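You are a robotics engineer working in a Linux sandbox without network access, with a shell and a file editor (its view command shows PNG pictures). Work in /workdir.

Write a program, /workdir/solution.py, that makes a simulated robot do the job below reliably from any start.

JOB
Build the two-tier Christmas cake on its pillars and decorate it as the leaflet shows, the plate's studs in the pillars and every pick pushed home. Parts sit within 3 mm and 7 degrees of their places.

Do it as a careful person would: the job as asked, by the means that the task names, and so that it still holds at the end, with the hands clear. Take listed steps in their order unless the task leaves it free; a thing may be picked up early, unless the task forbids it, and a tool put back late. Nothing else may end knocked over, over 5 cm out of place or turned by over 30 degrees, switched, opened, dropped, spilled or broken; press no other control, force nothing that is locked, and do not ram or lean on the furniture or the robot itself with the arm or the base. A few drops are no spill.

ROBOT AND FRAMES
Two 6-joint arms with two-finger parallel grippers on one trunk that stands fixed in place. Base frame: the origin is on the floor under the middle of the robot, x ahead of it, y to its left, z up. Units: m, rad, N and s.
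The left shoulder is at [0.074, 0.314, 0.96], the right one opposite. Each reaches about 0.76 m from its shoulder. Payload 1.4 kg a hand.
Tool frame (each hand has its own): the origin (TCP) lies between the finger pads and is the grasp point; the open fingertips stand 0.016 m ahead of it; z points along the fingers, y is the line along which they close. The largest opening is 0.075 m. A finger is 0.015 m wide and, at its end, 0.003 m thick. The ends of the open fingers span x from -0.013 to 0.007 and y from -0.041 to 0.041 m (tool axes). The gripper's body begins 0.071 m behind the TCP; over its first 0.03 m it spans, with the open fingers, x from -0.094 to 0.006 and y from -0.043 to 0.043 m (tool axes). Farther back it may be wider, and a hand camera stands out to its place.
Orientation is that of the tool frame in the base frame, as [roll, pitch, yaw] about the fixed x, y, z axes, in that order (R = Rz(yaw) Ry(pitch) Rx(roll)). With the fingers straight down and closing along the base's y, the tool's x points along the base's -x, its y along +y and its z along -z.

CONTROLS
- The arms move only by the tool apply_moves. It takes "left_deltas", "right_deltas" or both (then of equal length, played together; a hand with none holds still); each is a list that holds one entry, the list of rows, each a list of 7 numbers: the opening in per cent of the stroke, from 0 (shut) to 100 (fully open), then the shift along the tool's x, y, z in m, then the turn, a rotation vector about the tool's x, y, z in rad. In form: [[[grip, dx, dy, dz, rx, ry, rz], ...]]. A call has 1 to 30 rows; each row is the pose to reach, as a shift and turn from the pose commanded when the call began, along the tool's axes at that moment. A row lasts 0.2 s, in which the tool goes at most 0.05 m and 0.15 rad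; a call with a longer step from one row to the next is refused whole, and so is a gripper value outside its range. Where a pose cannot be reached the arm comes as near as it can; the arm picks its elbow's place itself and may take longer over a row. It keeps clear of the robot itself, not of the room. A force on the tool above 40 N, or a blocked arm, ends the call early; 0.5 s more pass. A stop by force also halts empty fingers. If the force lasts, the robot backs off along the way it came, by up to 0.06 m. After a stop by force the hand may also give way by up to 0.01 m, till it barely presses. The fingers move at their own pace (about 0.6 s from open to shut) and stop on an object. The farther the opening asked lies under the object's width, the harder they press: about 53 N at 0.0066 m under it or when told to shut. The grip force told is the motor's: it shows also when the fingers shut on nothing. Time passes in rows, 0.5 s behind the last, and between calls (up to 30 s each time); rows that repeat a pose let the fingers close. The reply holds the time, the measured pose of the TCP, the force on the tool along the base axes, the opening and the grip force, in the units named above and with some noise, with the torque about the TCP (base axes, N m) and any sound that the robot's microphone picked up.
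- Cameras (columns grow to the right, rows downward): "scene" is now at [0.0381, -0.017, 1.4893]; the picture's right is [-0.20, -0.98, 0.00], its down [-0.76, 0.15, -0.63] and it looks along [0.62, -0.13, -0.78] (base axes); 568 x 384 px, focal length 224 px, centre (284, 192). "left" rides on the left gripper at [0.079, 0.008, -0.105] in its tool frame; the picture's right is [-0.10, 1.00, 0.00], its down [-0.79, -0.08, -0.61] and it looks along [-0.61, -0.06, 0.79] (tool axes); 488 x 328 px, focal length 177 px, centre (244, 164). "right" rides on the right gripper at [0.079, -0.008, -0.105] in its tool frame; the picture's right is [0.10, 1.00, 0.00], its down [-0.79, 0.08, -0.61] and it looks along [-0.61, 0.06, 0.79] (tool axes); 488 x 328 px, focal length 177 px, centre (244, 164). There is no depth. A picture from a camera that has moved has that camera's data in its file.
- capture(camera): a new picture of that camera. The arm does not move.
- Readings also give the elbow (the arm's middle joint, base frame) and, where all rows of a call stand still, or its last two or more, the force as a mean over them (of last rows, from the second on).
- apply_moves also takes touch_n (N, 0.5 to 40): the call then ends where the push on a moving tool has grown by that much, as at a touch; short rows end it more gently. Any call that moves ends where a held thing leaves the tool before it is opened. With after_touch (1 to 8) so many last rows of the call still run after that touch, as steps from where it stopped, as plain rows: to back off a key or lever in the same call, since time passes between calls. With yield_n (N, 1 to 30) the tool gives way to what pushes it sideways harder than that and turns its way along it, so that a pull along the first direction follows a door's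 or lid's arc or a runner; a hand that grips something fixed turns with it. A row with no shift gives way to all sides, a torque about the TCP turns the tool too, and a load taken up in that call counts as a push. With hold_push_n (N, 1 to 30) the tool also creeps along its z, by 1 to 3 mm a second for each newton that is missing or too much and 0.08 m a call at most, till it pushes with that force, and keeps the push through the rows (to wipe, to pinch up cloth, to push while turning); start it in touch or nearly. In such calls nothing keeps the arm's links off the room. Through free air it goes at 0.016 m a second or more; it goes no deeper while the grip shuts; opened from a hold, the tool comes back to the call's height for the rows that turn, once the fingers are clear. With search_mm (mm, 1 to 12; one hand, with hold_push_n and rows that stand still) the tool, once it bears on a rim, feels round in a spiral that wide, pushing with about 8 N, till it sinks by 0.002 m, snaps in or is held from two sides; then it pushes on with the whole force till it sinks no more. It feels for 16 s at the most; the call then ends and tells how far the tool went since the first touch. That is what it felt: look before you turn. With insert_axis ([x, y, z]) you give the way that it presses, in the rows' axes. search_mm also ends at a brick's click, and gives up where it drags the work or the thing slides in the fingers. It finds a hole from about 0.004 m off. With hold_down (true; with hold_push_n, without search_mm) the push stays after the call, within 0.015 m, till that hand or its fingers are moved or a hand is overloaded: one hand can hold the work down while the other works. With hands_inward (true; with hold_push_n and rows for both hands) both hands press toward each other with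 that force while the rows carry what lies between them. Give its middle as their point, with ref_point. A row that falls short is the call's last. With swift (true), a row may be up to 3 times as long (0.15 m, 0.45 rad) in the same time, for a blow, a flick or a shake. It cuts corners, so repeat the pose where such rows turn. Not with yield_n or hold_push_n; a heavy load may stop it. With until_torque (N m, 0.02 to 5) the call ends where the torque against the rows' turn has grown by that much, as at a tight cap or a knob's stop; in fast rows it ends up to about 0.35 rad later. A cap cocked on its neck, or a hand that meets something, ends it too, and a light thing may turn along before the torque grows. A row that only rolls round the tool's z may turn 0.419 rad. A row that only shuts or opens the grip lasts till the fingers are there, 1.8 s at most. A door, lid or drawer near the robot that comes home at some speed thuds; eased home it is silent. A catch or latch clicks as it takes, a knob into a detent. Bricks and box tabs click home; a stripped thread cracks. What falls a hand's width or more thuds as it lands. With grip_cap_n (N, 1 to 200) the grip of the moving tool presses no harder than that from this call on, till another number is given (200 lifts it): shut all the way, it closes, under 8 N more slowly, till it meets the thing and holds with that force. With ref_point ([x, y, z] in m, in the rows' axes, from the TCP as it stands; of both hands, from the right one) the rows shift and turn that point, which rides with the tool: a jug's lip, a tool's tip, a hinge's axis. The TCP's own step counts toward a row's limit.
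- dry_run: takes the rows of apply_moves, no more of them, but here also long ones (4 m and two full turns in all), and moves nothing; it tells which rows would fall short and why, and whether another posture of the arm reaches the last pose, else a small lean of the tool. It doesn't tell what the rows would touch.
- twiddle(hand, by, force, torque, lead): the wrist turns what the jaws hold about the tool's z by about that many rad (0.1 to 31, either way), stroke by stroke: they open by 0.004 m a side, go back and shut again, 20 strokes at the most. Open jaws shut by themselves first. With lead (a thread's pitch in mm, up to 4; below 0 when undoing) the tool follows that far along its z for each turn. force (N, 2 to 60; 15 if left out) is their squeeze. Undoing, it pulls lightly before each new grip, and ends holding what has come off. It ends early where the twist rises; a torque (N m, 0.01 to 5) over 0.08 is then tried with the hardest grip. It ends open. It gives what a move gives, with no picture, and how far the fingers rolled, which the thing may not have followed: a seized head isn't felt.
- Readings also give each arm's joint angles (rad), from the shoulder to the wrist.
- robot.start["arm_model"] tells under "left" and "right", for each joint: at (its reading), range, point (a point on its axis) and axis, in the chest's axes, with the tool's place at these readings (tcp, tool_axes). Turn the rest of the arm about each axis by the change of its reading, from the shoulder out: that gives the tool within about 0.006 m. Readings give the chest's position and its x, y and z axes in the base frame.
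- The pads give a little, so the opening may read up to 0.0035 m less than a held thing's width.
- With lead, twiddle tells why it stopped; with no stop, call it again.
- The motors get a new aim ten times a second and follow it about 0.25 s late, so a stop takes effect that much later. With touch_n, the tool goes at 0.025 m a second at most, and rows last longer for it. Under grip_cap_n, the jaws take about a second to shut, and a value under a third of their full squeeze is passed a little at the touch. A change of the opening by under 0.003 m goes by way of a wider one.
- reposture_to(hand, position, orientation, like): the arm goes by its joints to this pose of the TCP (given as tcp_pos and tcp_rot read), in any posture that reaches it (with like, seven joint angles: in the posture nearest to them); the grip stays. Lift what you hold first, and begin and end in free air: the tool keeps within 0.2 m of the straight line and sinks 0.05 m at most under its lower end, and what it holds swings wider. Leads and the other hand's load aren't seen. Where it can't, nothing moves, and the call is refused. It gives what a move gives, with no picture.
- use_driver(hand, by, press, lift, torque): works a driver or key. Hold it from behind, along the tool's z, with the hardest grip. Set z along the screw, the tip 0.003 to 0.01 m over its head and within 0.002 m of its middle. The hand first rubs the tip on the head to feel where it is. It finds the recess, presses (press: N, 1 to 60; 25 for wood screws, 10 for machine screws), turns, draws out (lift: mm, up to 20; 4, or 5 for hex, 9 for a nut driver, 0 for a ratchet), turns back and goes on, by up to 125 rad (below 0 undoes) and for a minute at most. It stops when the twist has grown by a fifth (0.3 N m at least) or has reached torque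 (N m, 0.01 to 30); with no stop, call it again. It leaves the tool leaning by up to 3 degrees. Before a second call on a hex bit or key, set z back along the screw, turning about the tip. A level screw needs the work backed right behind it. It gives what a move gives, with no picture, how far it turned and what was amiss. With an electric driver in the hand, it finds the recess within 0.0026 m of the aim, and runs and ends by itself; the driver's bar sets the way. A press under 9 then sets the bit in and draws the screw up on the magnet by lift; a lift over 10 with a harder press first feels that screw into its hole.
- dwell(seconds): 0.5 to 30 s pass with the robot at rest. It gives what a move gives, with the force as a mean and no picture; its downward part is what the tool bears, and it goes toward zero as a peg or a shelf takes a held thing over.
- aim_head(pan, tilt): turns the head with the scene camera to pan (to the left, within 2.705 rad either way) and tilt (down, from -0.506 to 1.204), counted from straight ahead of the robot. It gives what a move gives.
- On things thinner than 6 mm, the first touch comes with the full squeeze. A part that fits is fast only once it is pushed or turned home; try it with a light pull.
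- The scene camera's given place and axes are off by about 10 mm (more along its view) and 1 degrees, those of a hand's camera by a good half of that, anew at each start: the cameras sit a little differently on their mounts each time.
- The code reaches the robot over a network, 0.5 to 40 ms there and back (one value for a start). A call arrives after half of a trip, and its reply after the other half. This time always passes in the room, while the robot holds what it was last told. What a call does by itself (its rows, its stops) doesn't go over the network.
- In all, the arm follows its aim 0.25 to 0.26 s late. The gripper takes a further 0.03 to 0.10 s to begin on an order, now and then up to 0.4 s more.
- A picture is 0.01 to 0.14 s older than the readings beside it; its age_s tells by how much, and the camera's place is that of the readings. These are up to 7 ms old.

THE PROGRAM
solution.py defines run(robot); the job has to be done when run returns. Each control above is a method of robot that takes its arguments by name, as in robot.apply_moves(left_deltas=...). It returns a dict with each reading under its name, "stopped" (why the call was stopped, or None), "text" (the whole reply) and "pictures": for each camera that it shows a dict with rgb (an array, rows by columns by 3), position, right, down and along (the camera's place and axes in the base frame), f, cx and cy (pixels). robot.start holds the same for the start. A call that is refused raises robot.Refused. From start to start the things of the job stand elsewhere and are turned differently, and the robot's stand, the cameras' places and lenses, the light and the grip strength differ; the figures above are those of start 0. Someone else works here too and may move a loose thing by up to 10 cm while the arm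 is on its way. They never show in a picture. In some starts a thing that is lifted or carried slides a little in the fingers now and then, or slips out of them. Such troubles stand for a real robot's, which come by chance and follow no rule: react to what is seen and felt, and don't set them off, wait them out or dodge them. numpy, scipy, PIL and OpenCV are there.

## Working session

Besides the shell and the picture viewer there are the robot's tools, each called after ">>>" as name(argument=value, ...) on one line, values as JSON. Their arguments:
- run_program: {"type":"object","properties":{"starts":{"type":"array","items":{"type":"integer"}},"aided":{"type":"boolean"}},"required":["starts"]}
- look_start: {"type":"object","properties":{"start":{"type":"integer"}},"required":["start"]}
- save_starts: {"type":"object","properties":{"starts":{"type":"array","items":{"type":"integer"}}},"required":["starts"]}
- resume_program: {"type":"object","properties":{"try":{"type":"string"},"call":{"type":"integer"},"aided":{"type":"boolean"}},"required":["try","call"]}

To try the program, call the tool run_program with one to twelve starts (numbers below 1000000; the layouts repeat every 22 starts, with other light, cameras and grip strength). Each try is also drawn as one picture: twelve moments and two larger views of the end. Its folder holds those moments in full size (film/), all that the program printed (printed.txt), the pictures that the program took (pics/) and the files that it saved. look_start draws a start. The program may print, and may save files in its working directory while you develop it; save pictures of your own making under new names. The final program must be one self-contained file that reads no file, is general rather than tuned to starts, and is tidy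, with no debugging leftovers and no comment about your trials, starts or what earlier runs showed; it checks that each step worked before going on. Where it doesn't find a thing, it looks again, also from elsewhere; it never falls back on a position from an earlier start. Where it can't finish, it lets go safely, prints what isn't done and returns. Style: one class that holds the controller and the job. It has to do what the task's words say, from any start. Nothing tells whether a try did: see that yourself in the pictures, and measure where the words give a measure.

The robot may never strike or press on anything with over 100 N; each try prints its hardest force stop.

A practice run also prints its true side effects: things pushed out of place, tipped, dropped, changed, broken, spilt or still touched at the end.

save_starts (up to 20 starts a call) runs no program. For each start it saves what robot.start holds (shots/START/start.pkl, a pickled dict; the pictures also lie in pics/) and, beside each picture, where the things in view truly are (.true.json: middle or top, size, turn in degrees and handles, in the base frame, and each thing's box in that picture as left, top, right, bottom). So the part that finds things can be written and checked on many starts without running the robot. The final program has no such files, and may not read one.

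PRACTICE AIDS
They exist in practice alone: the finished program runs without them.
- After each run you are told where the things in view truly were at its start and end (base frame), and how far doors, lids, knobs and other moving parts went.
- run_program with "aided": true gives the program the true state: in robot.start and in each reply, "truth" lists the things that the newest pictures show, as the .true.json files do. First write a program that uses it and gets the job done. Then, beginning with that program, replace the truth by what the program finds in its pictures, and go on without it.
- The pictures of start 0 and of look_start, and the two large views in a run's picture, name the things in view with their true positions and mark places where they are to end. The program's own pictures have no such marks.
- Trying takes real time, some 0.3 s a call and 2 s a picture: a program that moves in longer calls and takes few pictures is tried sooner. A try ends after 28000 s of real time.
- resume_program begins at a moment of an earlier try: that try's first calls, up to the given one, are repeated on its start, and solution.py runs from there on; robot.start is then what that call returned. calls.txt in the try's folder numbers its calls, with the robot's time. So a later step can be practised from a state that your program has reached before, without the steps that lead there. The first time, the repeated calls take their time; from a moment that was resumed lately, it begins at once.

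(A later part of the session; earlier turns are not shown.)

```bash
cd /workdir && ls && wc -l src/*.py && cat dev/build.py && cat src/a_geometry.py src/b_models.py
```

```text
dev
pics
runs
shots
solution.py
src
start0
   200 src/a_geometry.py
   146 src/b_models.py
   261 src/c_pictures.py
   298 src/d_filter.py
   243 src/e_motion.py
    54 src/f_survey.py
   216 src/g_job.py
   231 src/h_small.py
   222 src/i_rescue.py
    78 src/j_order.py
  1949 total
import sys,glob
parts=sorted(glob.glob('/workdir/src/[a-z]_*.py'))
s=''.join(open(p).read() for p in parts if not (len(sys.argv)>1 and p.endswith('z_run.py')))
for p in sys.argv[1:]: s+='\n\n'+open(p).read()
open('/workdir/solution.py','w').write(s)
"""Builds and decorates the two-tier Christmas cake.

One Kalman filter holds the pose of every thing together with the errors of the joints and of the
camera mounts. It is fed by fitting the outlines of simple solid models to the pictures, so parts are
steered by where they are seen to be rather than by the arms' readings.
"""
from functools import lru_cache
from itertools import product
from types import SimpleNamespace as Record

import cv2
import numpy as np
from scipy.ndimage import gaussian_filter1d
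from scipy.spatial import ConvexHull
from scipy.spatial.transform import Rotation

MM = 0.001
DEG = np.pi / 180
UP = np.array([0.0, 0.0, 1.0])
HANDS = ("left", "right")
OTHER = {"left": "right", "right": "left"}
SIDE = {"left": 1, "right": -1}
JOINTS = [0, 1, 3, 4, 5, 6]


# ---------------------------------------------------------------- poses

def rotation(vector):
    return cv2.Rodrigues(np.array(vector, float))[0]


def rotation_vector(matrix):
    return Rotation.from_matrix(matrix[:3, :3]).as_rotvec()


def pose(position=(0, 0, 0), turn=(0, 0, 0)):
    """A 4x4 pose from a position and a rotation vector or matrix."""
    T = np.eye(4)
    T[:3, :3] = turn if np.ndim(turn) == 2 else rotation(turn)
    T[:3, 3] = position
    return T


def upright(position, yaw=0.0):
    return pose(position, yaw * UP)


def from_twist(twist):
    return pose(twist[:3], twist[3:6])


def to_twist(T):
    return np.r_[T[:3, 3], rotation_vector(T)]


def inverse(T):
    return pose(-T[:3, :3].T @ T[:3, 3], T[:3, :3].T)


def place(T, points):
    return np.asarray(points) @ T[:3, :3].T + T[:3, 3]


def shifted(T, shift):
    return pose(T[:3, 3] + shift, T[:3, :3])


def away_from(grasp):
    """The way out of a grasp in the hand's own axes: back along the fingers, and upward."""
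    return 0.6 * (grasp[2, :3] - UP)


def adjoint(T):
    """Carries a twist from the frame T to the frame that T is given in."""
    R = T[:3, :3]
    return np.block([[R, np.cross(T[:3, 3], R.T).T], [np.zeros((3, 3)), R]])


def yaw_of(T):
    return np.arctan2(T[1, 0], T[0, 0])


def lean_of(T):
    return np.arccos(np.clip(T[2, 2], -1, 1))


def wrap(angle, period=2 * np.pi):
    return (angle + period / 2) % period - period / 2


def polar(radius, angle, z=0.0):
    return np.array([radius * np.cos(angle), radius * np.sin(angle), z])


def ramp(x, zero, one):
    return np.clip((x - zero) / (one - zero), 0, 1)


def eased(count):
    """Shares of a way for a move of count rows that starts and ends softly."""
    shares = np.arange(1, count + 1) / count
    return shares ** 2 * (3 - 2 * shares)


def between(start, goal, step=0.015, count=None):
    """Poses along the straight way from start to goal, about a step apart unless their count is given."""
    shift, turn = goal[:3, 3] - start[:3, 3], rotation_vector(inverse(start) @ goal)
    count = count or 8 + int(max(length(shift), 0.3 * length(turn)) / step)
    return [shifted(start, share * shift) @ pose(turn=share * turn) for share in eased(count)]


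def length(vectors):
    return np.linalg.norm(vectors, axis=-1)


def cheapest(options, extras):
    """The option that costs least once its extras are added, or None. Extras are reckoned only as far as needed."""
    best, least = None, np.inf
    for option in sorted(options, key=lambda option: option.cost):
        costs = extras(option)
        while option.cost < least:
            extra = next(costs, None)
            if extra is None:
                best, least = option, option.cost
            else:
                option.cost += extra
    return best


def hand_axes(yaw, tilt, roll=0.0):
    """Fingers pointing along yaw, raised by tilt from straight down and rolled about themselves."""
    return rotation(yaw * UP) @ rotation([0, -tilt, 0]) @ np.diag([-1.0, 1, -1]) @ rotation(roll * UP)


# ---------------------------------------------------------------- solids (sizes in mm)

def solid(colour, points, traced=True):
    """A convex solid; the outline of a traced one is looked for in the pictures."""
    points = np.asarray(points, float) * MM
    middle = (points.max(0) + points.min(0)) / 2
    hull = ConvexHull(points)
    return Record(colour=colour, points=points, planes=np.unique(np.round(hull.equations, 6), axis=0), traced=traced,
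                  middle=middle, radius=length(points - middle).max(), faces=points[hull.simplices], area=hull.area)


def moved(body, T):
    return Record(**{**vars(body), "points": place(T, body.points), "middle": place(T, body.middle),
                     "planes": body.planes @ inverse(T)})


def skin(solids):
    """Points scattered over the surface of solids, some millimetres apart."""
    random, points = np.random.default_rng(0), []
    for body in solids:
        areas = length(np.cross(body.faces[:, 1] - body.faces[:, 0], body.faces[:, 2] - body.faces[:, 0]))
        count = int(min(body.area / (4 * MM) ** 2, 300))
        faces = body.faces[random.choice(len(areas), count, p=areas / areas.sum())]
        points += [body.points, np.einsum("nk,nki->ni", random.dirichlet([0.6] * 3, count), faces)]
    return np.vstack(points)


def distance_to(solids, points, most):
    """About the least distance from points to solids, up to most; negative inside."""
    for body in solids:
        near = points[length(points - body.middle) < body.radius + most]
        if len(near):
            most = min(most, (near @ body.planes[:, :3].T + body.planes[:, 3]).max(1).min())
    return most


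def lathe(profile, at=(0, 0, 0)):
    radius, z = np.array(profile, float).T
    count = 48 if radius.max() > 30 else 16
    angles = np.arange(count) * 2 * np.pi / count
    radius = radius * (1 + np.pi ** 2 / (3 * count ** 2))
    rings = [np.outer(radius, np.cos(angles)), np.outer(radius, np.sin(angles)), np.outer(z, np.ones(count))]
    return np.stack(rings, -1).reshape(-1, 3) + at


def ball(radius, at):
    angles = np.linspace(0.15, np.pi - 0.15, 9)
    return lathe(1.01 * radius * np.c_[np.sin(angles), np.cos(angles)], at)


def box(xs, ys, zs):
    return np.array([(x, y, z) for x in xs for y in ys for z in zs], float)


def spot(radius, at):
    return lathe([(radius, 0.0), (radius, 0.05)], at)


def turned(points, vector):
    return np.asarray(points, float) @ rotation(vector).T


def drum(radius, bottom, top, rounding):
    angles = np.linspace(0, np.pi / 2, 4)
    shoulder = np.c_[radius - rounding * (1 - np.cos(angles)), top - rounding * (1 - np.sin(angles))]
    return lathe([(radius, bottom), *shoulder])


def finger(side, opening):
    stations = ((16.1, -3.9, 0, 2.6), (-10.1, -27.8, 0.6, 7.3), (-50, -66, 3.3, 23.7))
    rings = [np.array([(6.9, inner, z), (6.9, outer, z), (back, inner, z), (back, inner + 1.5, z)])
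             for z, back, inner, outer in stations]
    return [solid("dark", (np.vstack(pair) + [0, opening / 2, 0]) * [1, side, 1]) for pair in zip(rings, rings[1:])]


@lru_cache(maxsize=None)
def hand_solids(opening):
    """The fingers, their carriage, the wrist and the camera on its stalk."""
    width = max(opening / 2 + 26, 44)
    behind = [box((-92, 8), (-width, width), (-62, -48)), box((-92, 4), (-44, 44), (-90, -62)),
              lathe([(30, -90), (30, -240)], (-44, 0, 0)), box((83, 102), (-18, 18), (-132, -108)),
              box((-20, 85), (-12, 12), (-122, -114))]
    return finger(1, opening) + finger(-1, opening) + [solid("dark", points, False) for points in behind]


@lru_cache(maxsize=None)
def hand_skin(opening):
    return skin(hand_solids(opening))


def furniture(edge):
    """The table from its near edge on, and the robot's own stand."""
    return [solid("side", box((edge / MM, 1000), (-800, 800), (-30, -0.2)), False),
            solid("side", box((-200, 190), (-500, 500), (0, 190)), False)]


def spread(millimetres, degrees):
    """Standard deviations of a twist."""
    return np.r_[np.ones(3) * millimetres * MM, np.ones(3) * degrees * DEG]


THIRDS = np.arange(3) * 120 * DEG
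TABLE_Z = 0.74
CAKE_TOP, SMALL_TOP, PILLAR_TOP, PLATE_TOP, PEG_TOP, BLOCK_TOP = 87.4, 60.2, 69.8, 4.0, 37.5, 36.0
STUD, PIN, SPIKE = 10.5, 20.0, 75.0
PILLAR_HOLES = [polar(52.3, angle + 90 * DEG, CAKE_TOP) for angle in THIRDS]
HOLLY_HOLES = [polar(69.4, angle + 30 * DEG, CAKE_TOP) for angle in THIRDS]
CENTRE_HOLE = np.array([0, 0, CAKE_TOP])
PILLAR_SEATS = [hole + 0.7 * UP for hole in PILLAR_HOLES]
PLATE_SEAT = CENTRE_HOLE + (PILLAR_TOP + 1.5) * UP
LEAF = [(x, y, z) for x, half in ((0, 0), (3.2, 3), (10.8, 6.8), (18.1, 0)) for y in (-half, half) for z in (0, 3.1)]
FLAKE_ARM = [[(x, y, z) for half, z in piece for x in (-half, half) for y in (-3.65, 3.65)]
             for piece in (((3.4, 0), (2.65, 16.2), (0.6, 21.3)), ((0, 6.4), (6.7, 15.1), (0, 16.7)))]
PICK_PIN = solid("pin", lathe([(0.6, -PIN), (2, 4 - PIN), (2, 0)]))


def small_cake(squash=1.0):
    """The upper tier; it grows narrower along y while it is squeezed."""
    beads = [(49.7 + 2.9 * np.cos(angle), 3.8 + 2.9 * np.sin(angle)) for angle in np.linspace(-90, 90, 7) * DEG]
    pieces = (("icing", drum(50, 24, SMALL_TOP, 5.5)), ("red", lathe([(50.2, 8.4), (50.2, 24)])), ("green", lathe(beads)),
              ("hole", spot(2.9, SMALL_TOP * UP)), ("white", lathe([(50, 0), (50, 8.4)])))
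    return [solid(colour, points * [1, squash, 1], colour != "white") for colour, points in pieces]


# Parts have their origin where they bear on what carries them, with z up.
MODELS = {
    "cake": [solid("icing", drum(90, 36.3, CAKE_TOP, 5.3)), solid("red", lathe([(90.1, 18), (90.1, 36.3)])),
             solid("red", lathe([(94, 0), (94, 20)]), False), solid("board", lathe([(114.8, 11.3), (114.8, 11.8)])),
             *(solid("hole", spot(6.2, hole)) for hole in PILLAR_HOLES),
             *(solid("hole", spot(2.9, hole)) for hole in (CENTRE_HOLE, *HOLLY_HOLES))],
    "small cake": small_cake(),
    "plate": [solid("white", lathe([(67.4, 0.2), (68, 0.8), (68, 3.3), (67.4, PLATE_TOP)])),
              solid("icing", lathe([(5.9, PLATE_TOP), (5.9, PEG_TOP - 3.4), (4.2, PEG_TOP)])),
              *(solid("pin", lathe([(3.5, -STUD), (5, 2 - STUD), (5, 0)], hole * [1, 1, 0])) for hole in PILLAR_HOLES),
              *(solid("dot", spot(2.8, polar(60.8, angle + 90 * DEG, PLATE_TOP))) for angle in THIRDS)],
    "block": [solid("wood", box((-90, 90), (-105, 105), (BLOCK_TOP - 0.1, BLOCK_TOP))),
              solid("side", box((-89.8, 89.8), (-104.8, 104.8), (0, BLOCK_TOP - 1)))],
    "pillar": [solid("white", lathe(profile)) for profile in (
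        [(4, -SPIKE), (6.05, 4 - SPIKE), (6.05, 0)], [(10.6, 0), (10.6, 3.4), (8, 11.4)], [(8.3, 11.4), (7.4, 51.6)],
        [(7.4, 51.6), (11.05, 58.8), (11.05, PILLAR_TOP)])],
    "tree": [PICK_PIN, *(solid("green", lathe(profile)) for profile in (
        [(16, 0.4), (8.9, 18.8)], [(11.9, 18.8), (5, 35.3)], [(8.1, 35.3), (0.6, 52.2)]))],
    "holly": [PICK_PIN, *(solid("red", ball(5.4, polar(5, angle + 30 * DEG, 8.6))) for angle in THIRDS),
              *(solid("green", turned(LEAF, (angle - 30 * DEG) * UP)) for angle in THIRDS)],
    "snowflake": [PICK_PIN, solid("gold", lathe([(5.6, 0), (5.6, 3.3)])),
                  *(solid("gold", turned(piece, (0, k * 60 * DEG, 0)) + 26.1 * UP) for piece in FLAKE_ARM for k in range(6))],
}
# The holes of the block: x, y, the height of the part's seat and the part's yaw in degrees.
BLOCK_HOLES = {"tree": (-30, -11.6, 36, 0), "snowflake": (40, -11.8, 36, 0),
               "holly 1": (-55, -79.7, 36, 0), "holly 2": (5, -79.7, 36, 40), "holly 3": (65, -79.7, 36, 80),
               "pillar 1": (-60, 70.1, 80, 0), "pillar 2": (0, 70.1, 80, 0), "pillar 3": (60, 70.1, 80, 0)}

JOINT_ERROR = np.array([0.015, 0.015, 0.02, 0.03, 0.02, 0.05])
JOINT_PLAY = np.array([0.003, 0.0025, 0.003, 0.0035, 0.0035, 0.005])
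JOINT_FRICTION = np.array([0.0003, 0.0025, 0.001, 0.010, 0.0045, 0.0035])  # lead that just sets a joint going
JOINT_STIFFNESS = np.array([200, 200, 200, 13, 13, 11])
MOST_BIAS = np.array([0.02, 0.04, 0.04, 0.08, 0.04, 0.04])
MODEL_ERROR = spread(0.2, 0.15)
WHITES = ("white", "icing", "board", "pin")
VAGUE = {"holly": 0.05, "tree": 0.015, "snowflake": 0.02}
YIELDING = spread((0.3, 0.3, 2), 0.1)  # a cake gives way by about a millimetre for each newton

# holds lists the ways to grip a part: the bearing of the fingers in degrees and the point that goes to the point pad
# of the hand. A grip is good if it reads width. The part may go in at any period of degrees; draw frees it.
# Opened only to snug, the fingers come to rest on a holly's leaves rather than beside them.
KINDS = {
    "tree": Record(holds=[(turn, 18.8 * UP) for turn in range(0, 360, 10)], pad=(2.5, 0, 11), opening=46, snug=None,
                   width=(20, 30), force=15, pin=PIN, draw=PIN, period=10),
    "holly": Record(holds=[(turn + back, polar(2.5, turn * DEG, 7.9)) for turn in (90, 210, 330) for back in (0, 180)],
                    pad=(3, 0, 12.2), opening=40, snug=23, width=(16, 21), force=15, pin=PIN, draw=PIN, period=10),
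    "pillar": Record(holds=[(turn, 56 * UP) for turn in range(0, 360, 10)], pad=(0, 0, 0), opening=42, snug=None,
                     width=(13, 24), force=35, pin=SPIKE, draw=31, period=10),
    "snowflake": Record(holds=[(turn, 26 * UP) for turn in (90, 270)], pad=(0, 0, 0), opening=58, snug=None,
                        width=(28, 44), force=15, pin=PIN, draw=PIN, period=10),
    "plate": Record(holds=[(turn, 27 * UP) for turn in range(0, 360, 10)], pad=(0, 0, 0), opening=36, snug=None,
                    width=(8, 14), force=30, pin=STUD, draw=STUD, period=120),
}
TILTS = range(15, 71, 5)
# A fallen part is pinched by its pin, and the other hand then takes it properly.
PINCHES = {kind: Record(point=-13 * UP, opening=thick + 14, snug=thick + 10, width=(thick - 2.5, thick + 2), force=25, draw=20)
           for kind, thick in (("tree", 4), ("holly", 4), ("snowflake", 4), ("pillar", 12))}
# The small cake between both hands: the push and its weight in N, the hands' opening and their distance in m.
SQUEEZE, WEIGHT, CLASP, SPAN = 6.5, 5.0, 0.038, 0.074
CLASP_TILT, CLASP_HEIGHT, CARRIED = 59 * DEG, 0.033, 0.02
RISE = np.array([0, 0, 1, 0, 0])
# Off the table the hands go flatter, so that only the fingertips touch the cake and not the fingers' smooth backs.
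LIFT = np.array([0, 0, 0.05, 0, 16 * DEG])
SQUEEZED = Record(solids=small_cake(0.82), error=spread((0.3, 4, 0.3), 0.15))
FINGERTIPS = np.array([-0.0039, 0, 0.016])
ATTEMPTS = 7
STANDING = {"cake": 0, "block": 0, "small cake": 0, "plate": STUD}  # heights of their origins over the table


def kind_of(name):
    return name.rstrip(" 123")


def grasps(kind, tilt):
    """The proper ways to grip a kind of part with the fingers at a tilt, as poses of the hand in the part's frame."""
    for turn, point in kind.holds:
        axes = hand_axes(turn * DEG, tilt * DEG)
        yield pose((point - axes @ kind.pad) * MM, axes)


def hold(name, hand, kind, grasp, cost=0.0, source=None):
    """A way to hold a part that is to be fetched from source."""
    return Record(name=name, hand=hand, kind=kind, grasp=grasp, away=away_from(grasp), cost=cost, source=source)


@lru_cache(maxsize=None)
def part_skin(kind):
    return skin(MODELS[kind])
```

```bash
cd /workdir && cat src/e_motion.py src/f_survey.py
```

```text
    # ------------------------------------------------------------ moving

    def reach(self, hand, goal):
        """Motor angles that put the hand truly at goal, and about how much farther the arm could go there."""
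        arm = self.arms[hand]
        flange = goal @ inverse(self.things[hand].T)
        outward = place(flange, (0, 0, -0.19)) - arm.points[0]
        if length(outward) > 0.62:
            return None, -1.0
        near = np.array([-np.arctan2(outward[1], outward[0]), 0.6, 1.5, 0.2, np.pi / 2, 0])
        motors, miss = self.solve(hand, flange, near, self.joint_error(hand))
        if miss > 1e-4:
            return None, -1.0
        _, shoulder, elbow, wrist, *_ = self.chain(hand, motors)[1]
        stretch = length(elbow - shoulder) + length(wrist - elbow) - length(wrist - shoulder)
        return motors, min(stretch, 0.1 * (abs(arm.limits.T - motors).min() - 0.03))

    def joints_for(self, hand, goal, spare=8 * MM):
        motors, left = self.reach(hand, goal)
        return motors if left > spare else None

    def hand_at(self, hand, motors):
        return self.chain(hand, motors + self.joint_error(hand))[0] @ self.things[hand].T

    def command(self, tracks, **options):
        """Sends each hand's list of poses as rows; False if some were out of reach."""
        rows, short, before = [], [], [self.arms[hand].command for hand in tracks]
        for poses in zip(*tracks.values()):
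            steps = np.array([to_twist(inverse(A) @ B) for A, B in zip(before, poses)])
            count = int(max(length(steps[:, :3]).max() / 0.048, length(steps[:, 3:]).max() / 0.14)) + 1
            rows += [[A @ from_twist(step * (k + 1) / count) for A, step in zip(before, steps)] for k in range(count)]
            before = poses
        for first in range(0, len(rows), 30):
            deltas = {}
            for hand, poses in zip(tracks, zip(*rows[first:first + 30])):
                arm = self.arms[hand]
                deltas[hand + "_deltas"] = [[[arm.grip, *to_twist(inverse(arm.command) @ T).tolist()] for T in poses]]
                arm.command = poses[-1]
            self.take_reading(self.robot.apply_moves(**deltas, **options))
            stop = self.reading["stopped"]
            if stop:
                self.restate(HANDS)
                raise Trouble(f"the robot was {stop}")
            short += [hand for hand in tracks if f"{hand} hand out of reach" in self.reading["text"]]
        self.restate(set(short))
        return not short

    def restate(self, hands):
        """Tells arms outright to stay where they are, since rows count from a command that the robot has changed."""
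        for hand in hands:
            arm = self.arms[hand]
            arm.command = self.chain(hand, np.clip(arm.joints + self.lead(hand, arm.joints), *arm.limits.T))[0]
            turn = Rotation.from_matrix(arm.command[:3, :3]).as_euler("xyz")
            try:
                self.take_reading(self.robot.reposture_to(hand=hand, position=arm.command[:3, 3].tolist(),
                                                          orientation=turn.tolist(), like=self.reading[hand + "_joint angles"]))
            except self.robot.Refused:
                self.tell('REPOSTURE REFUSED', hand)
                arm.command = self.chain(hand, arm.joints)[0]

    def lead(self, hand, joints):
        """How far the motors' aims must be ahead of the soft joints, for their sag, their friction and the hand's push."""
        arm = self.arms[hand]
        T, points, axes = self.chain(hand, joints)
        return arm.bias + arm.sense * JOINT_FRICTION + np.cross(axes, T[:3, 3] - points) @ arm.push / JOINT_STIFFNESS

    def leading(self, hand, path):
        """Poses to command so that the joints go along path."""
        arm, poses = self.arms[hand], []
        old_lead = self.solve(hand, arm.command, arm.joints)[0] - arm.joints
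        shares = np.r_[eased(6), np.ones(len(path))]
        for joints, step, share in zip(path, np.diff([arm.joints, *path], axis=0), shares):
            arm.sense = np.clip(arm.sense + step / 0.001, -1, 1)
            poses.append(self.chain(hand, joints + share * self.lead(hand, joints) + (1 - share) * old_lead)[0])
        return poses + poses[-1:] * 3

    def follow(self, paths, learn=0.7):
        """Takes the motors along their paths and learns a share of what they fall short by."""
        if self.command({hand: self.leading(hand, path) for hand, path in paths.items()}):
            for hand, path in paths.items():
                arm = self.arms[hand]
                arm.bias = np.clip(arm.bias + learn * (path[-1] - arm.joints), -MOST_BIAS, MOST_BIAS)

    def relax(self, hand):
        """Stops pushing."""
        self.follow({hand: [self.arms[hand].joints] * 6}, 0.0)

    def track(self, hand, poses):
        """Motor angles that take the hand truly through poses."""
        path, near = [], self.arms[hand].joints
        for T in poses:
            near, miss = self.solve(hand, T @ inverse(self.things[hand].T), near, self.joint_error(hand))
            if miss > 3 * MM:
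                raise Trouble(f"the {hand} hand cannot reach that far")
            path.append(near)
        return path

    def slide(self, hand, goal, step=0.015, learn=0.7):
        """Moves straight to goal; returns how far the hand stays from it."""
        self.follow({hand: self.track(hand, between(self.world(hand), goal, step))}, learn)
        return goal[:3, 3] - self.world(hand)[:3, 3]

    def withdraw(self, hand, shift):
        """Moves by a shift along the hand's own axes, and toward the shoulder if it would end out of reach."""
        joints = self.raised(hand, self.world(hand) @ pose(shift), 0)
        if joints is None:
            raise Trouble(f"the {hand} hand cannot draw back")
        self.slide(hand, self.hand_at(hand, joints))

    def creep(self, hand, goal, step, way=-UP, most=7 * MM, point=(0, 0, 0)):
        """Takes a point of the hand along way to its goal in steps that each correct the last.

        False if the hand is held back by more than most.
        """
        arm = self.arms[hand]
        lag = way @ (arm.command - self.world(hand))[:3, 3]
        left = way @ (place(goal, point) - place(self.world(hand), point))
        marks = np.linspace(left, 0, max(int(abs(left) / step), 2) + 2)
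        for mark, next_mark in zip(marks, marks[1:]):
            here = self.world(hand)
            shift = (mark - next_mark) * way + 0.5 * (place(goal, point) - mark * way - place(here, point))
            axes = rotation(0.3 * rotation_vector(goal @ inverse(here))) @ arm.command[:3, :3]
            self.command({hand: [pose(place(arm.command, point) + shift - axes @ point, axes)]})
            if way @ (arm.command - self.world(hand))[:3, 3] > lag + most:
                return False
        return True

    def set_grip(self, hand, opening, force=None):
        """Opens or shuts the fingers to a width in m."""
        arm = self.arms[hand]
        arm.grip = float(np.clip(opening / 0.075 * 100, 0, 100))
        self.command({hand: [arm.command] * (8 if force else 2)}, **({"grip_cap_n": force} if force else {}))

    # ------------------------------------------------------------ keeping clear

    def gap(self, points, skip, most=0.04):
        for name, thing in self.things.items():
            if thing.solids and name not in skip:
                most = distance_to(thing.solids, place(inverse(self.world(name)), points), most)
        return most

    def hand_points(self, hand, loaded=True):
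        arm = self.arms[hand]
        points = hand_skin(round(arm.opening / MM))
        if arm.load and loaded:
            return np.vstack([points, place(self.things[arm.load].T, part_skin(kind_of(arm.load)))])
        return points

    def room(self, hand, T, skip=()):
        """The free room round a hand and its load if the hand were at T."""
        return self.gap(place(T, self.hand_points(hand)), (hand, self.arms[hand].load, *skip))

    def raised(self, hand, T, height):
        """Motor angles for the hand above T, drawn toward the shoulder as far as that needs."""
        inward = (self.arms[hand].points[0] - T[:3, 3]) * [1, 1, 0]
        for pull in np.arange(0, 0.2, 0.02):
            joints = self.joints_for(hand, shifted(T, max(height - T[2, 3], 0) * UP + pull * inward / length(inward)))
            if joints is not None:
                return joints
        return None

    def shares(self, hand, first, second):
        """Shares of the way between two sets of motor angles, one for each row."""
        span = length((self.hand_at(hand, second) - self.hand_at(hand, first))[:3, 3])
        return eased(6 + int(max(span, 0.3 * abs(second - first).max()) / 0.028))

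    def ways(self, hand, start, end):
        """Paths between two sets of motor angles, the lowest first. A load is carried in a flat arc if it can be."""
        middle, shares = (start + end) / 2, self.shares(hand, start, end)[:, None]
        straight, T = start + shares * (end - start), self.hand_at(hand, middle)
        yield list(straight)
        for rise, pull in product(np.arange(0, 0.09, 0.015), (0, 0.03, 0.06)) if self.arms[hand].load else ():
            top = self.joints_for(hand, shifted(T, polar(-pull, self.outward(hand, T[:3, 3]), rise)))
            if top is not None:
                yield list(straight + (4 * shares * (1 - shares)) ** 0.6 * (top - middle))
        for height in (0.9, 0.94, 0.98, 1.02, 1.06, 1.1, 1.15):
            corners = [start, *(self.raised(hand, self.hand_at(hand, joints), height) for joints in (start, end)), end]
            if all(joints is not None for joints in corners):
                yield [first + share * (second - first) for first, second in zip(corners, corners[1:])
                       if second is end or abs(second - first).max() > 0.003 for share in self.shares(hand, first, second)]

    def route(self, hand, goal, skip):
        """Motor angles along the lowest way to goal that keeps clear of everything, or None."""
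        end, enough = self.joints_for(hand, goal, 2 * MM), 0.018 if self.arms[hand].load else 0.03
        if end is None:
            raise Trouble(f"the {hand} hand cannot reach that far")
        ends = [(T[:3, 3], self.room(hand, T, skip) - 3 * MM) for T in (self.world(hand), goal)]
        best = Record(path=None, lack=enough / 2)
        for path in self.ways(hand, self.arms[hand].joints, end):
            lack = 0
            for T in (self.hand_at(hand, joints) for joints in path):
                wanted = min(enough, *(room + 0.2 * length(T[:3, 3] - point) for point, room in ends))
                lack = max(lack, wanted - self.room(hand, T, skip))
                if lack > best.lack:
                    break
            if lack < best.lack:
                best = Record(path=path, lack=lack)
            if lack <= 0:
                break
        return best.path

    def apart(self, hand, T, other_pose):
        """The room between a hand at T and the other hand at other_pose."""
        return distance_to(hand_solids(60), place(inverse(other_pose) @ T, self.hand_points(hand)), 0.06)

    def travel(self, hand, goal, first=True):
        """Goes to goal on a clear way; a hand that goes first has the other one make room for it."""
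        other = OTHER[hand]
        path = self.route(hand, goal, HANDS if first else ())
        if path is None:
            raise Trouble(f"there is no clear way for the {hand} hand")
        if first and min(self.apart(hand, self.hand_at(hand, joints), self.world(other)) for joints in path) < 0.04:
            self.park(other)
        self.follow({hand: path})

    def outward(self, hand, point):
        """The bearing of a point from the arm's base."""
        x, y, _ = point - self.arms[hand].points[0]
        return np.arctan2(y, x)

    def park(self, hand):
        side = SIDE[hand]
        T = pose((0.3, 0.52 * side, 1.04), hand_axes(0.7 * side, 25 * DEG))
        if length((T - self.world(hand))[:3, 3]) > 0.04:
            self.travel(hand, T, False)

    def vantages(self, hand, point, tilts, swings):
        """Free poses from which a hand's camera looks at point, the nearest first; it is swung outward by swings."""
        side, mount = SIDE[hand], self.things[hand + " camera"].T[:3, 3]
        for distance, tilt, swing in product((0.22, 0.26, 0.3, 0.36), tilts, swings):
            bearing, rise = self.outward(hand, point) - side * swing * DEG, (72 - tilt) * DEG
            axes = hand_axes(bearing + side * np.sign(swing) * 30 * DEG, tilt * DEG)
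            T = pose(point + distance * polar(-np.cos(rise), bearing, np.sin(rise)) - axes @ mount, axes)
            if self.joints_for(hand, T) is not None and self.room(hand, T) > 0.03:
                yield T

    def watch(self, hand, point, busy=()):
        """Brings a hand's camera to look across at point, clear of the other hand's poses listed in busy."""
        for T in self.vantages(hand, point, (30, 38, 46, 54), (40, 25, 10)):
            if all(self.apart(hand, T, other_pose) > 0.045 for other_pose in busy):
                return self.travel(hand, T, False)
        return self.park(hand)

    # ------------------------------------------------------------ finding things

    def furnish(self):
        """Enters the things of the job, as yet far off the table."""
        self.add("table", None, pose(TABLE_Z * UP), np.zeros(6), furniture(0.25))
        for count, name in enumerate(STANDING):
            self.add(name, None, pose((2 + count, 0, TABLE_Z + STANDING[name] * MM)), np.zeros(6), MODELS[name])
        for name, (x, y, z, yaw) in BLOCK_HOLES.items():
            self.add(name, "block", upright(np.array([x, y, z]) * MM, yaw * DEG), spread((0.7, 0.7, 0.3), (1, 1, 2)),
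                     MODELS[kind_of(name)])

    def locate(self, view, name):
        """Finds a standing thing where it was, else near there, else anywhere on the table."""
        T = self.world(name)
        if self.observe(view, name, 0.75):
            return True
        turns = np.arange(-180, 180, 15) * DEG if name == "block" else np.zeros(1)
        near = [T @ pose(turn=turn * UP) for turn in turns if abs(turn) < 65 * DEG]
        anywhere = [upright((x, y, T[2, 3]), turn) for x in (0.47, 0.69) for y in np.arange(-0.44, 0.45, 0.22) for turn in turns]
        return self.search(view, name, near, 0.115) or self.search(view, name, anywhere, 0.115)

    def survey(self):
        """With the arms out of the way, finds all that stands on the table; the head turns for what is missing."""
        for hand in HANDS:
            self.park(hand)
        missing = [name for name in STANDING if self.things[name].parent is None]
        for pan, tilt in ((0, 0.9), (0.35, 1.0), (-0.35, 1.0), (0, 0.7)):
            self.take_reading(self.robot.aim_head(pan=pan, tilt=tilt))
            view = self.picture("scene")
            missing = [name for name in missing if not self.locate(view, name)]
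            if not missing:
                return self.measure_edge(view)
        raise Trouble(f"the {missing[0]} cannot be found")

    def measure_edge(self, view):
        """Finds the table's near edge on the right, where the picture grows lighter from the floor to the top."""
        xs = np.arange(0.2, 0.46, 0.004)
        grid = np.array([[(x, y, TABLE_Z) for x in xs] for y in np.linspace(-0.35, -0.05, 21)])
        light = np.median(sample(view, pixels(view, place(inverse(self.world(view.camera)), grid)))[..., 0], axis=0)
        self.table_edge = xs[gaussian_filter1d(light, 1.5, order=1).argmax()]
        self.things["table"].solids = furniture(self.table_edge - 0.02)

    def see(self, names, *cameras):
        """Looks, twice if need be, and insists on finding the named things."""
        for _ in range(2):
            found = self.look(*cameras)
            names = [name for name in names if name not in found]
            if not names:
                return
            for name in names:
                self.loosen(name, spread(4, 5) if self.things[name].parent else spread((5, 5, 0.5), (0, 0, 3)))
        self.lost = names[0]
        raise Trouble(f"the {names[0]} is not seen where it should be")
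```

```bash
cd /workdir && cat src/g_job.py src/j_order.py
```

```text
    # ------------------------------------------------------------ parts that one hand takes

    def hardship(self, hand, poses, opening, skip, room=0.01, spare=0.035):
        """What it costs that a hand is short of the wanted room or spare reach at any of these poses."""
        reach = spare
        for T in poses:
            reach = min(reach, self.reach(hand, T)[1])
            if reach < 4 * MM:
                return np.inf
        gap = min(self.gap(place(T, hand_skin(round(opening / MM))), (*skip, *HANDS), room) for T in poses)
        return np.inf if gap < MM else 40 * (room - gap + spare - reach)

    def access(self, plan, T, rise):
        """The hardship of a plan's grasp on a part at T, with the way out of it and with the part raised, in mm."""
        poses = [T @ plan.grasp @ pose(back * plan.away) for back in (0, 0.02, 0.04)]
        return self.hardship(plan.hand, [*poses, shifted(poses[0], rise * MM * UP)], plan.kind.opening * MM, [plan.name])

    def askew(self, hand, T):
        """How far the hand's camera side is turned from facing the arm's base."""
        x, y, _ = T[:3, 1]
        return abs(wrap(np.arctan2(-x, y) - self.outward(hand, T[:3, 3])))

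    def holds(self, name):
        """The ways in which a part can be held, as plans that lack a seat."""
        thing, kind, T = self.things[name], KINDS[kind_of(name)], self.world(name)
        if thing.parent in HANDS:
            return [hold(name, thing.parent, kind, inverse(thing.T))]
        ways = [(hand, grasp, self.askew(hand, T @ grasp)) for tilt in TILTS for grasp in grasps(kind, tilt) for hand in HANDS]
        return [hold(name, hand, kind, grasp, np.pi - lean_of(grasp) + 0.7 * askew ** 2, T)
                for hand, grasp, askew in ways if askew < (65 if thing.parent else 115) * DEG]

    def plan(self, holds, carrier, seat):
        """The best of the holds for filling a seat on carrier, with the best turn of the seat, or None."""
        base, options, known = self.world(carrier), [], {}
        seats = [seat @ pose(turn=spin * DEG * UP) for spin in range(0, 360, holds[0].kind.period)]
        for way, turned_seat in product(holds, seats):
            askew = self.askew(way.hand, base @ turned_seat @ way.grasp)
            if askew < 65 * DEG:
                options.append(Record(**{**vars(way), "cost": way.cost + 0.7 * askew ** 2}, carrier=carrier, seat=turned_seat))

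        def hardships(option):
            ends = [(option.source, option.kind.draw + 15), (base @ option.seat, option.kind.pin + 20)]
            if option.source is None:
                ends = [(shifted(base @ option.seat, 5 * MM * UP), option.kind.pin + 12)]
            for T, rise in ends:
                key = option.hand, (T @ option.grasp).round(4).tobytes()
                if key not in known:
                    known[key] = self.access(option, T, rise)
                yield known[key]

        return cheapest(options, hardships)

    def take(self, plan):
        """Shuts the fingers on a part, which may be in the other hand. A fiddly one is watched from the side, too."""
        name, hand, kind, other = plan.name, plan.hand, plan.kind, OTHER[plan.hand]
        handed = self.arms[other].load == name
        cameras = (hand, other) if kind.snug or handed else (hand,)

        def goal(back):
            self.see([name], *cameras)
            return self.world(name) @ plan.grasp @ pose(back * plan.away)

        if not handed and self.world(name)[1, 3] * SIDE[hand] < 0:
            self.park(other)
        self.set_grip(hand, kind.opening * MM)
        grasp = self.world(name) @ plan.grasp
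        self.travel(hand, grasp @ pose(0.07 * plan.away), not handed)
        if kind.snug and not handed:
            self.watch(other, self.world(name)[:3, 3], [grasp, grasp @ pose(0.07 * plan.away), shifted(grasp, 0.04 * UP)])
        self.slide(hand, goal(0.035))
        self.slide(hand, goal(0.015))
        if kind.snug:
            self.set_grip(hand, kind.snug * MM)
        grasp = goal(0)
        for _ in range(3):
            if not self.creep(hand, grasp, 2.5 * MM, -grasp[:3, :3] @ plan.away / length(plan.away)):
                raise Trouble(f"the fingers do not get round the {name}")
            grasp = goal(0)
            self.say('at grasp', to_twist(inverse(grasp) @ self.world(hand)) * [1e3, 1e3, 1e3, 57, 57, 57])
            if length((grasp - self.world(hand))[:3, 3]) < 1.8 * MM:
                break
        self.set_grip(hand, 0, kind.force)
        self.loosen(name, spread(1.5, 6) if lean_of(self.world(name)) > 20 * DEG else spread(0.7, (1.5, 1.5, 5)))
        if not kind.width[0] * MM < self.arms[hand].opening < kind.width[1] * MM:
            raise Trouble(f"the fingers have shut to {self.arms[hand].opening / MM:.0f} mm on the {name}")
        self.attach(name, hand)
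        self.arms[hand].load, self.arms[other].load = name, None
        self.look(*cameras)
        return cameras

    def lift(self, plan, cameras):
        self.slide(plan.hand, shifted(self.world(plan.hand), (plan.kind.draw + 15) * MM * UP), 0.006)
        self.slacken(plan.hand, 1)
        self.see([plan.name], *cameras)
        self.say('in hand', self.arms[plan.hand].opening * 1e3, to_twist(plan.grasp @ self.things[plan.name].T) * [1e3, 1e3, 1e3, 57, 57, 57], self.truth_of(plan.name))

    def slacken(self, hand, amount):
        """Allows for the load having slid or swung between the pads."""
        self.loosen(self.arms[hand].load, amount * spread((1, 0.2, 1), (0.7, 2.5, 0.7)), self.world(hand))

    def tip(self, plan):
        """How far the end of a part's pin is beside its hole and over the hole's mouth, in mm."""
        T = inverse(self.world(plan.carrier) @ plan.seat) @ self.world(plan.name)
        x, y, z = place(T, -plan.kind.pin * MM * UP) / MM
        return np.hypot(x, y), z

    def see_tip(self, plan):
        self.slacken(plan.hand, 0.3)
        self.see([plan.name, plan.carrier], plan.hand, OTHER[plan.hand])
        self.say('tip', place(inverse(self.world(plan.carrier) @ plan.seat) @ self.world(plan.name), -plan.kind.pin * MM * UP) * 1e3, 'lean', rotation_vector(inverse(self.world(plan.carrier) @ plan.seat) @ self.world(plan.name)) / DEG, self.reading[plan.hand + '_force'], self.truth_of(plan.name))
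        return self.tip(plan)

    def over_hole(self, plan, height, ahead=0.0):
        """The hand's pose with the end of the pin at height over the hole and ahead of it, in mm."""
        T = self.world(plan.carrier) @ plan.seat @ pose((height + plan.kind.pin) * MM * UP)
        T = T @ inverse(self.things[plan.name].T)
        return shifted(T, ahead * MM * np.cross(T[:3, 1], UP))

    def lower(self, plan, height, step, most, ahead=0.0):
        end = place(self.things[plan.name].T, -plan.kind.pin * MM * UP)
        return self.creep(plan.hand, self.over_hole(plan, height, ahead), step * MM, most=most * MM, point=end)

    def watch_hole(self, plan):
        busy = [self.over_hole(plan, height) for height in (-plan.kind.pin, 20)]
        self.watch(OTHER[plan.hand], place(self.world(plan.carrier) @ plan.seat, 0.02 * UP), busy)

    def enter(self, plan):
        """Sets the end of the pin in its hole. Later tries vary the aim along the hand's own line of sight."""
        self.travel(plan.hand, self.over_hole(plan, 20))
        self.watch_hole(plan)
        self.slacken(plan.hand, 1)
        for ahead in (0, 0, -2, 2, -4, 4):
            self.see_tip(plan)
            self.slide(plan.hand, self.over_hole(plan, 14, ahead))
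            self.see_tip(plan)
            self.lower(plan, 6, 1.5, 7, ahead)
            if self.see_tip(plan)[0] > 2 and not ahead:
                self.lower(plan, 4, 0.6, 7)
                self.see_tip(plan)
            for most in (9, 4):
                free = self.lower(plan, -6, 1.5, most, ahead)
                self.loosen(plan.carrier, YIELDING)
                beside, over = self.see_tip(plan)
                if over < -3.2 and beside < 5:
                    return
                if not free:
                    break
            self.slide(plan.hand, self.over_hole(plan, 20))
            self.loosen(plan.carrier, YIELDING)
            self.slacken(plan.hand, 2)
        raise Trouble(f"the {plan.name} does not find its hole")

    def press(self, plan):
        """Pushes a part home, as far as the fingers stay clear of what carries it, and lets go."""
        name, hand, carrier, pin = plan.name, plan.hand, plan.carrier, plan.kind.pin
        for most in (14, 16, 18):
            T = inverse(self.world(carrier)) @ self.over_hole(plan, -pin)
            depth = pin + distance_to(self.things[carrier].solids, place(T, self.hand_points(hand, False)), MM) / MM
            self.lower(plan, -depth, 3, most)
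            self.loosen(carrier, YIELDING)
            self.loosen(name, spread((0, 0, 1.2), 0))
            over = self.see_tip(plan)[1]
            self.relax(hand)
            if over < 1.5 + 0.02 * pin - depth:
                break
        self.release(hand, carrier)
        self.loosen(carrier, YIELDING)
        self.see([name], hand, OTHER[hand])
        self.tell(name, to_twist(inverse(plan.seat) @ self.things[name].T) * [1e3, 1e3, 1e3, 57, 57, 57], self.truth_of(name))
        self.confirm(name, carrier, plan.seat)

    def release(self, hand, carrier):
        """Leaves the load on carrier and backs off."""
        name = self.arms[hand].load
        self.attach(name, carrier)
        self.arms[hand].load = None
        self.set_grip(hand, KINDS[kind_of(name)].opening * MM)
        self.withdraw(hand, 0.04 * away_from(self.world(hand)))
        self.loosen(name, spread((0.7, 0.7, 2), 1.5))

    def confirm(self, name, carrier, seat):
        """Takes a part as seated if that is how it is seen."""
        off = inverse(self.world(carrier) @ seat) @ self.world(name)
        if length(off[:2, 3]) > 3 * MM or off[2, 3] > 2.2 * MM or lean_of(off) > 6 * DEG:
            raise Trouble(f"the {name} is not home")
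        self.seated[name] = seat
        self.constrain(name, carrier, seat @ pose(turn=yaw_of(off) * UP), spread(0.5, (0.7, 0.7, 20)))

    def fill(self, kind, carrier, seat):
        """Puts a part of a kind into a seat; one that has left the block goes before the others."""
        def planned():
            names = [name for name in self.things if kind_of(name) == kind and name not in self.seated]
            names = [name for name in names if self.things[name].parent != "block"] or names
            found = self.plan([way for name in names for way in self.holds(name)], carrier, seat)
            if not found and kind in PINCHES and self.things[names[0]].parent in (None, *HANDS):
                self.regrasp(names[0], carrier, seat)
                found = self.plan(self.holds(names[0]), carrier, seat)
            if not found:
                raise Trouble(f"no hand can take the {kind} to its place")
            return found

        plan = planned()
        self.tell(plan.name, plan.hand, 'tilt %.0f cost %.2f' % (180 - lean_of(plan.grasp) / DEG, plan.cost), self.reading['time'])
        beside, over = self.tip(plan)
        cameras = None if self.arms[plan.hand].load else self.take(plan)
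        if beside < 4 and over < -3.2:
            yaw, period = yaw_of(inverse(self.world(carrier) @ seat) @ self.world(plan.name)), plan.kind.period * DEG
            plan.seat = seat @ pose(turn=(yaw - wrap(yaw, period)) * UP)
            self.watch_hole(plan)
        else:
            if cameras:
                self.lift(plan, cameras)
                plan = planned()
            self.enter(plan)
        self.press(plan)

    # ------------------------------------------------------------ the order of work, and setbacks

    def back_off(self):
        """Notes what the hands have lost and takes them out of close quarters."""
        for hand, arm in self.arms.items():
            arm.push = np.zeros(3)
            if arm.load:
                self.take_reading(self.robot.dwell(seconds=1))
                if arm.opening < 1.2 * MM:
                    self.tell('LOST', arm.load, self.truth_of(arm.load))
                    self.attach(arm.load, None)
                    arm.load = None
            if not arm.load and arm.opening < 0.035:
                self.set_grip(hand, 0.044)
            for _ in range(6):
                here = self.world(hand)
                if self.room(hand, here, [*HANDS, *self.fallen()]) > 0.012:
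                    break
                self.withdraw(hand, 0.025 * (here[2, :3] if arm.load else away_from(here)))

    def fallen(self):
        return [name for name in BLOCK_HOLES if self.things[name].parent is None]

    def take_stock(self):
        """Clears the hands, finds all that stands on the table, and then each part whose place is in doubt."""
        self.back_off()
        self.survey()
        for name in BLOCK_HOLES:
            if name == self.lost or name in self.fallen():
                self.recover(name)
        self.lost = None

    def persist(self, step, *arguments):
        """Does a step; after a setback it takes stock and begins that step again."""
        for attempt in range(ATTEMPTS):
            try:
                if attempt:
                    self.take_stock()
                return step(*arguments)
            except (Trouble, self.robot.Refused) as trouble:
                print(f"Setback: {trouble}.")
                self.tell('TROUBLE', trouble, self.reading['time'])
                self.checkpoint('trouble%d' % self.robot.calls)
        raise Trouble("it went wrong too often")

    def size_up(self):
        """Finds all things, and brings each arm into line with the large cake."""
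        self.survey()
        for hand in HANDS[::-1]:
            self.watch(hand, place(self.world("cake"), CENTRE_HOLE * MM))
            self.see(["cake"], hand)

    def set_plate(self):
        if self.things["plate"].parent is None:
            self.watch("right", self.world("plate")[:3, 3])
            view = self.picture("right")
            self.take_in(view)
            if not self.search(view, "plate", [self.world("plate")], 0.01):
                raise Trouble("the plate is not seen where it should be")
        self.fill("plate", "cake", pose(PLATE_SEAT * MM))

    def build(self):
        self.furnish()
        self.persist(self.size_up)
        for kind, holes in (("tree", [CENTRE_HOLE]), ("holly", HOLLY_HOLES), ("pillar", PILLAR_SEATS)):
            self.checkpoint(kind)
            for hole in sorted(holes, key=lambda hole: -length(place(self.world("cake"), hole * MM) - self.arms["left"].points[0])):
                self.persist(self.fill, kind, "cake", pose(hole * MM))
        self.checkpoint('plate')
        self.persist(self.set_plate)
        self.checkpoint('small')
        self.persist(self.survey)
        self.persist(self.stack)
        self.checkpoint('flake')
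        self.persist(self.fill, "snowflake", "small cake", pose(SMALL_TOP * MM * UP))
        for hand in HANDS:
            self.park(hand)
```

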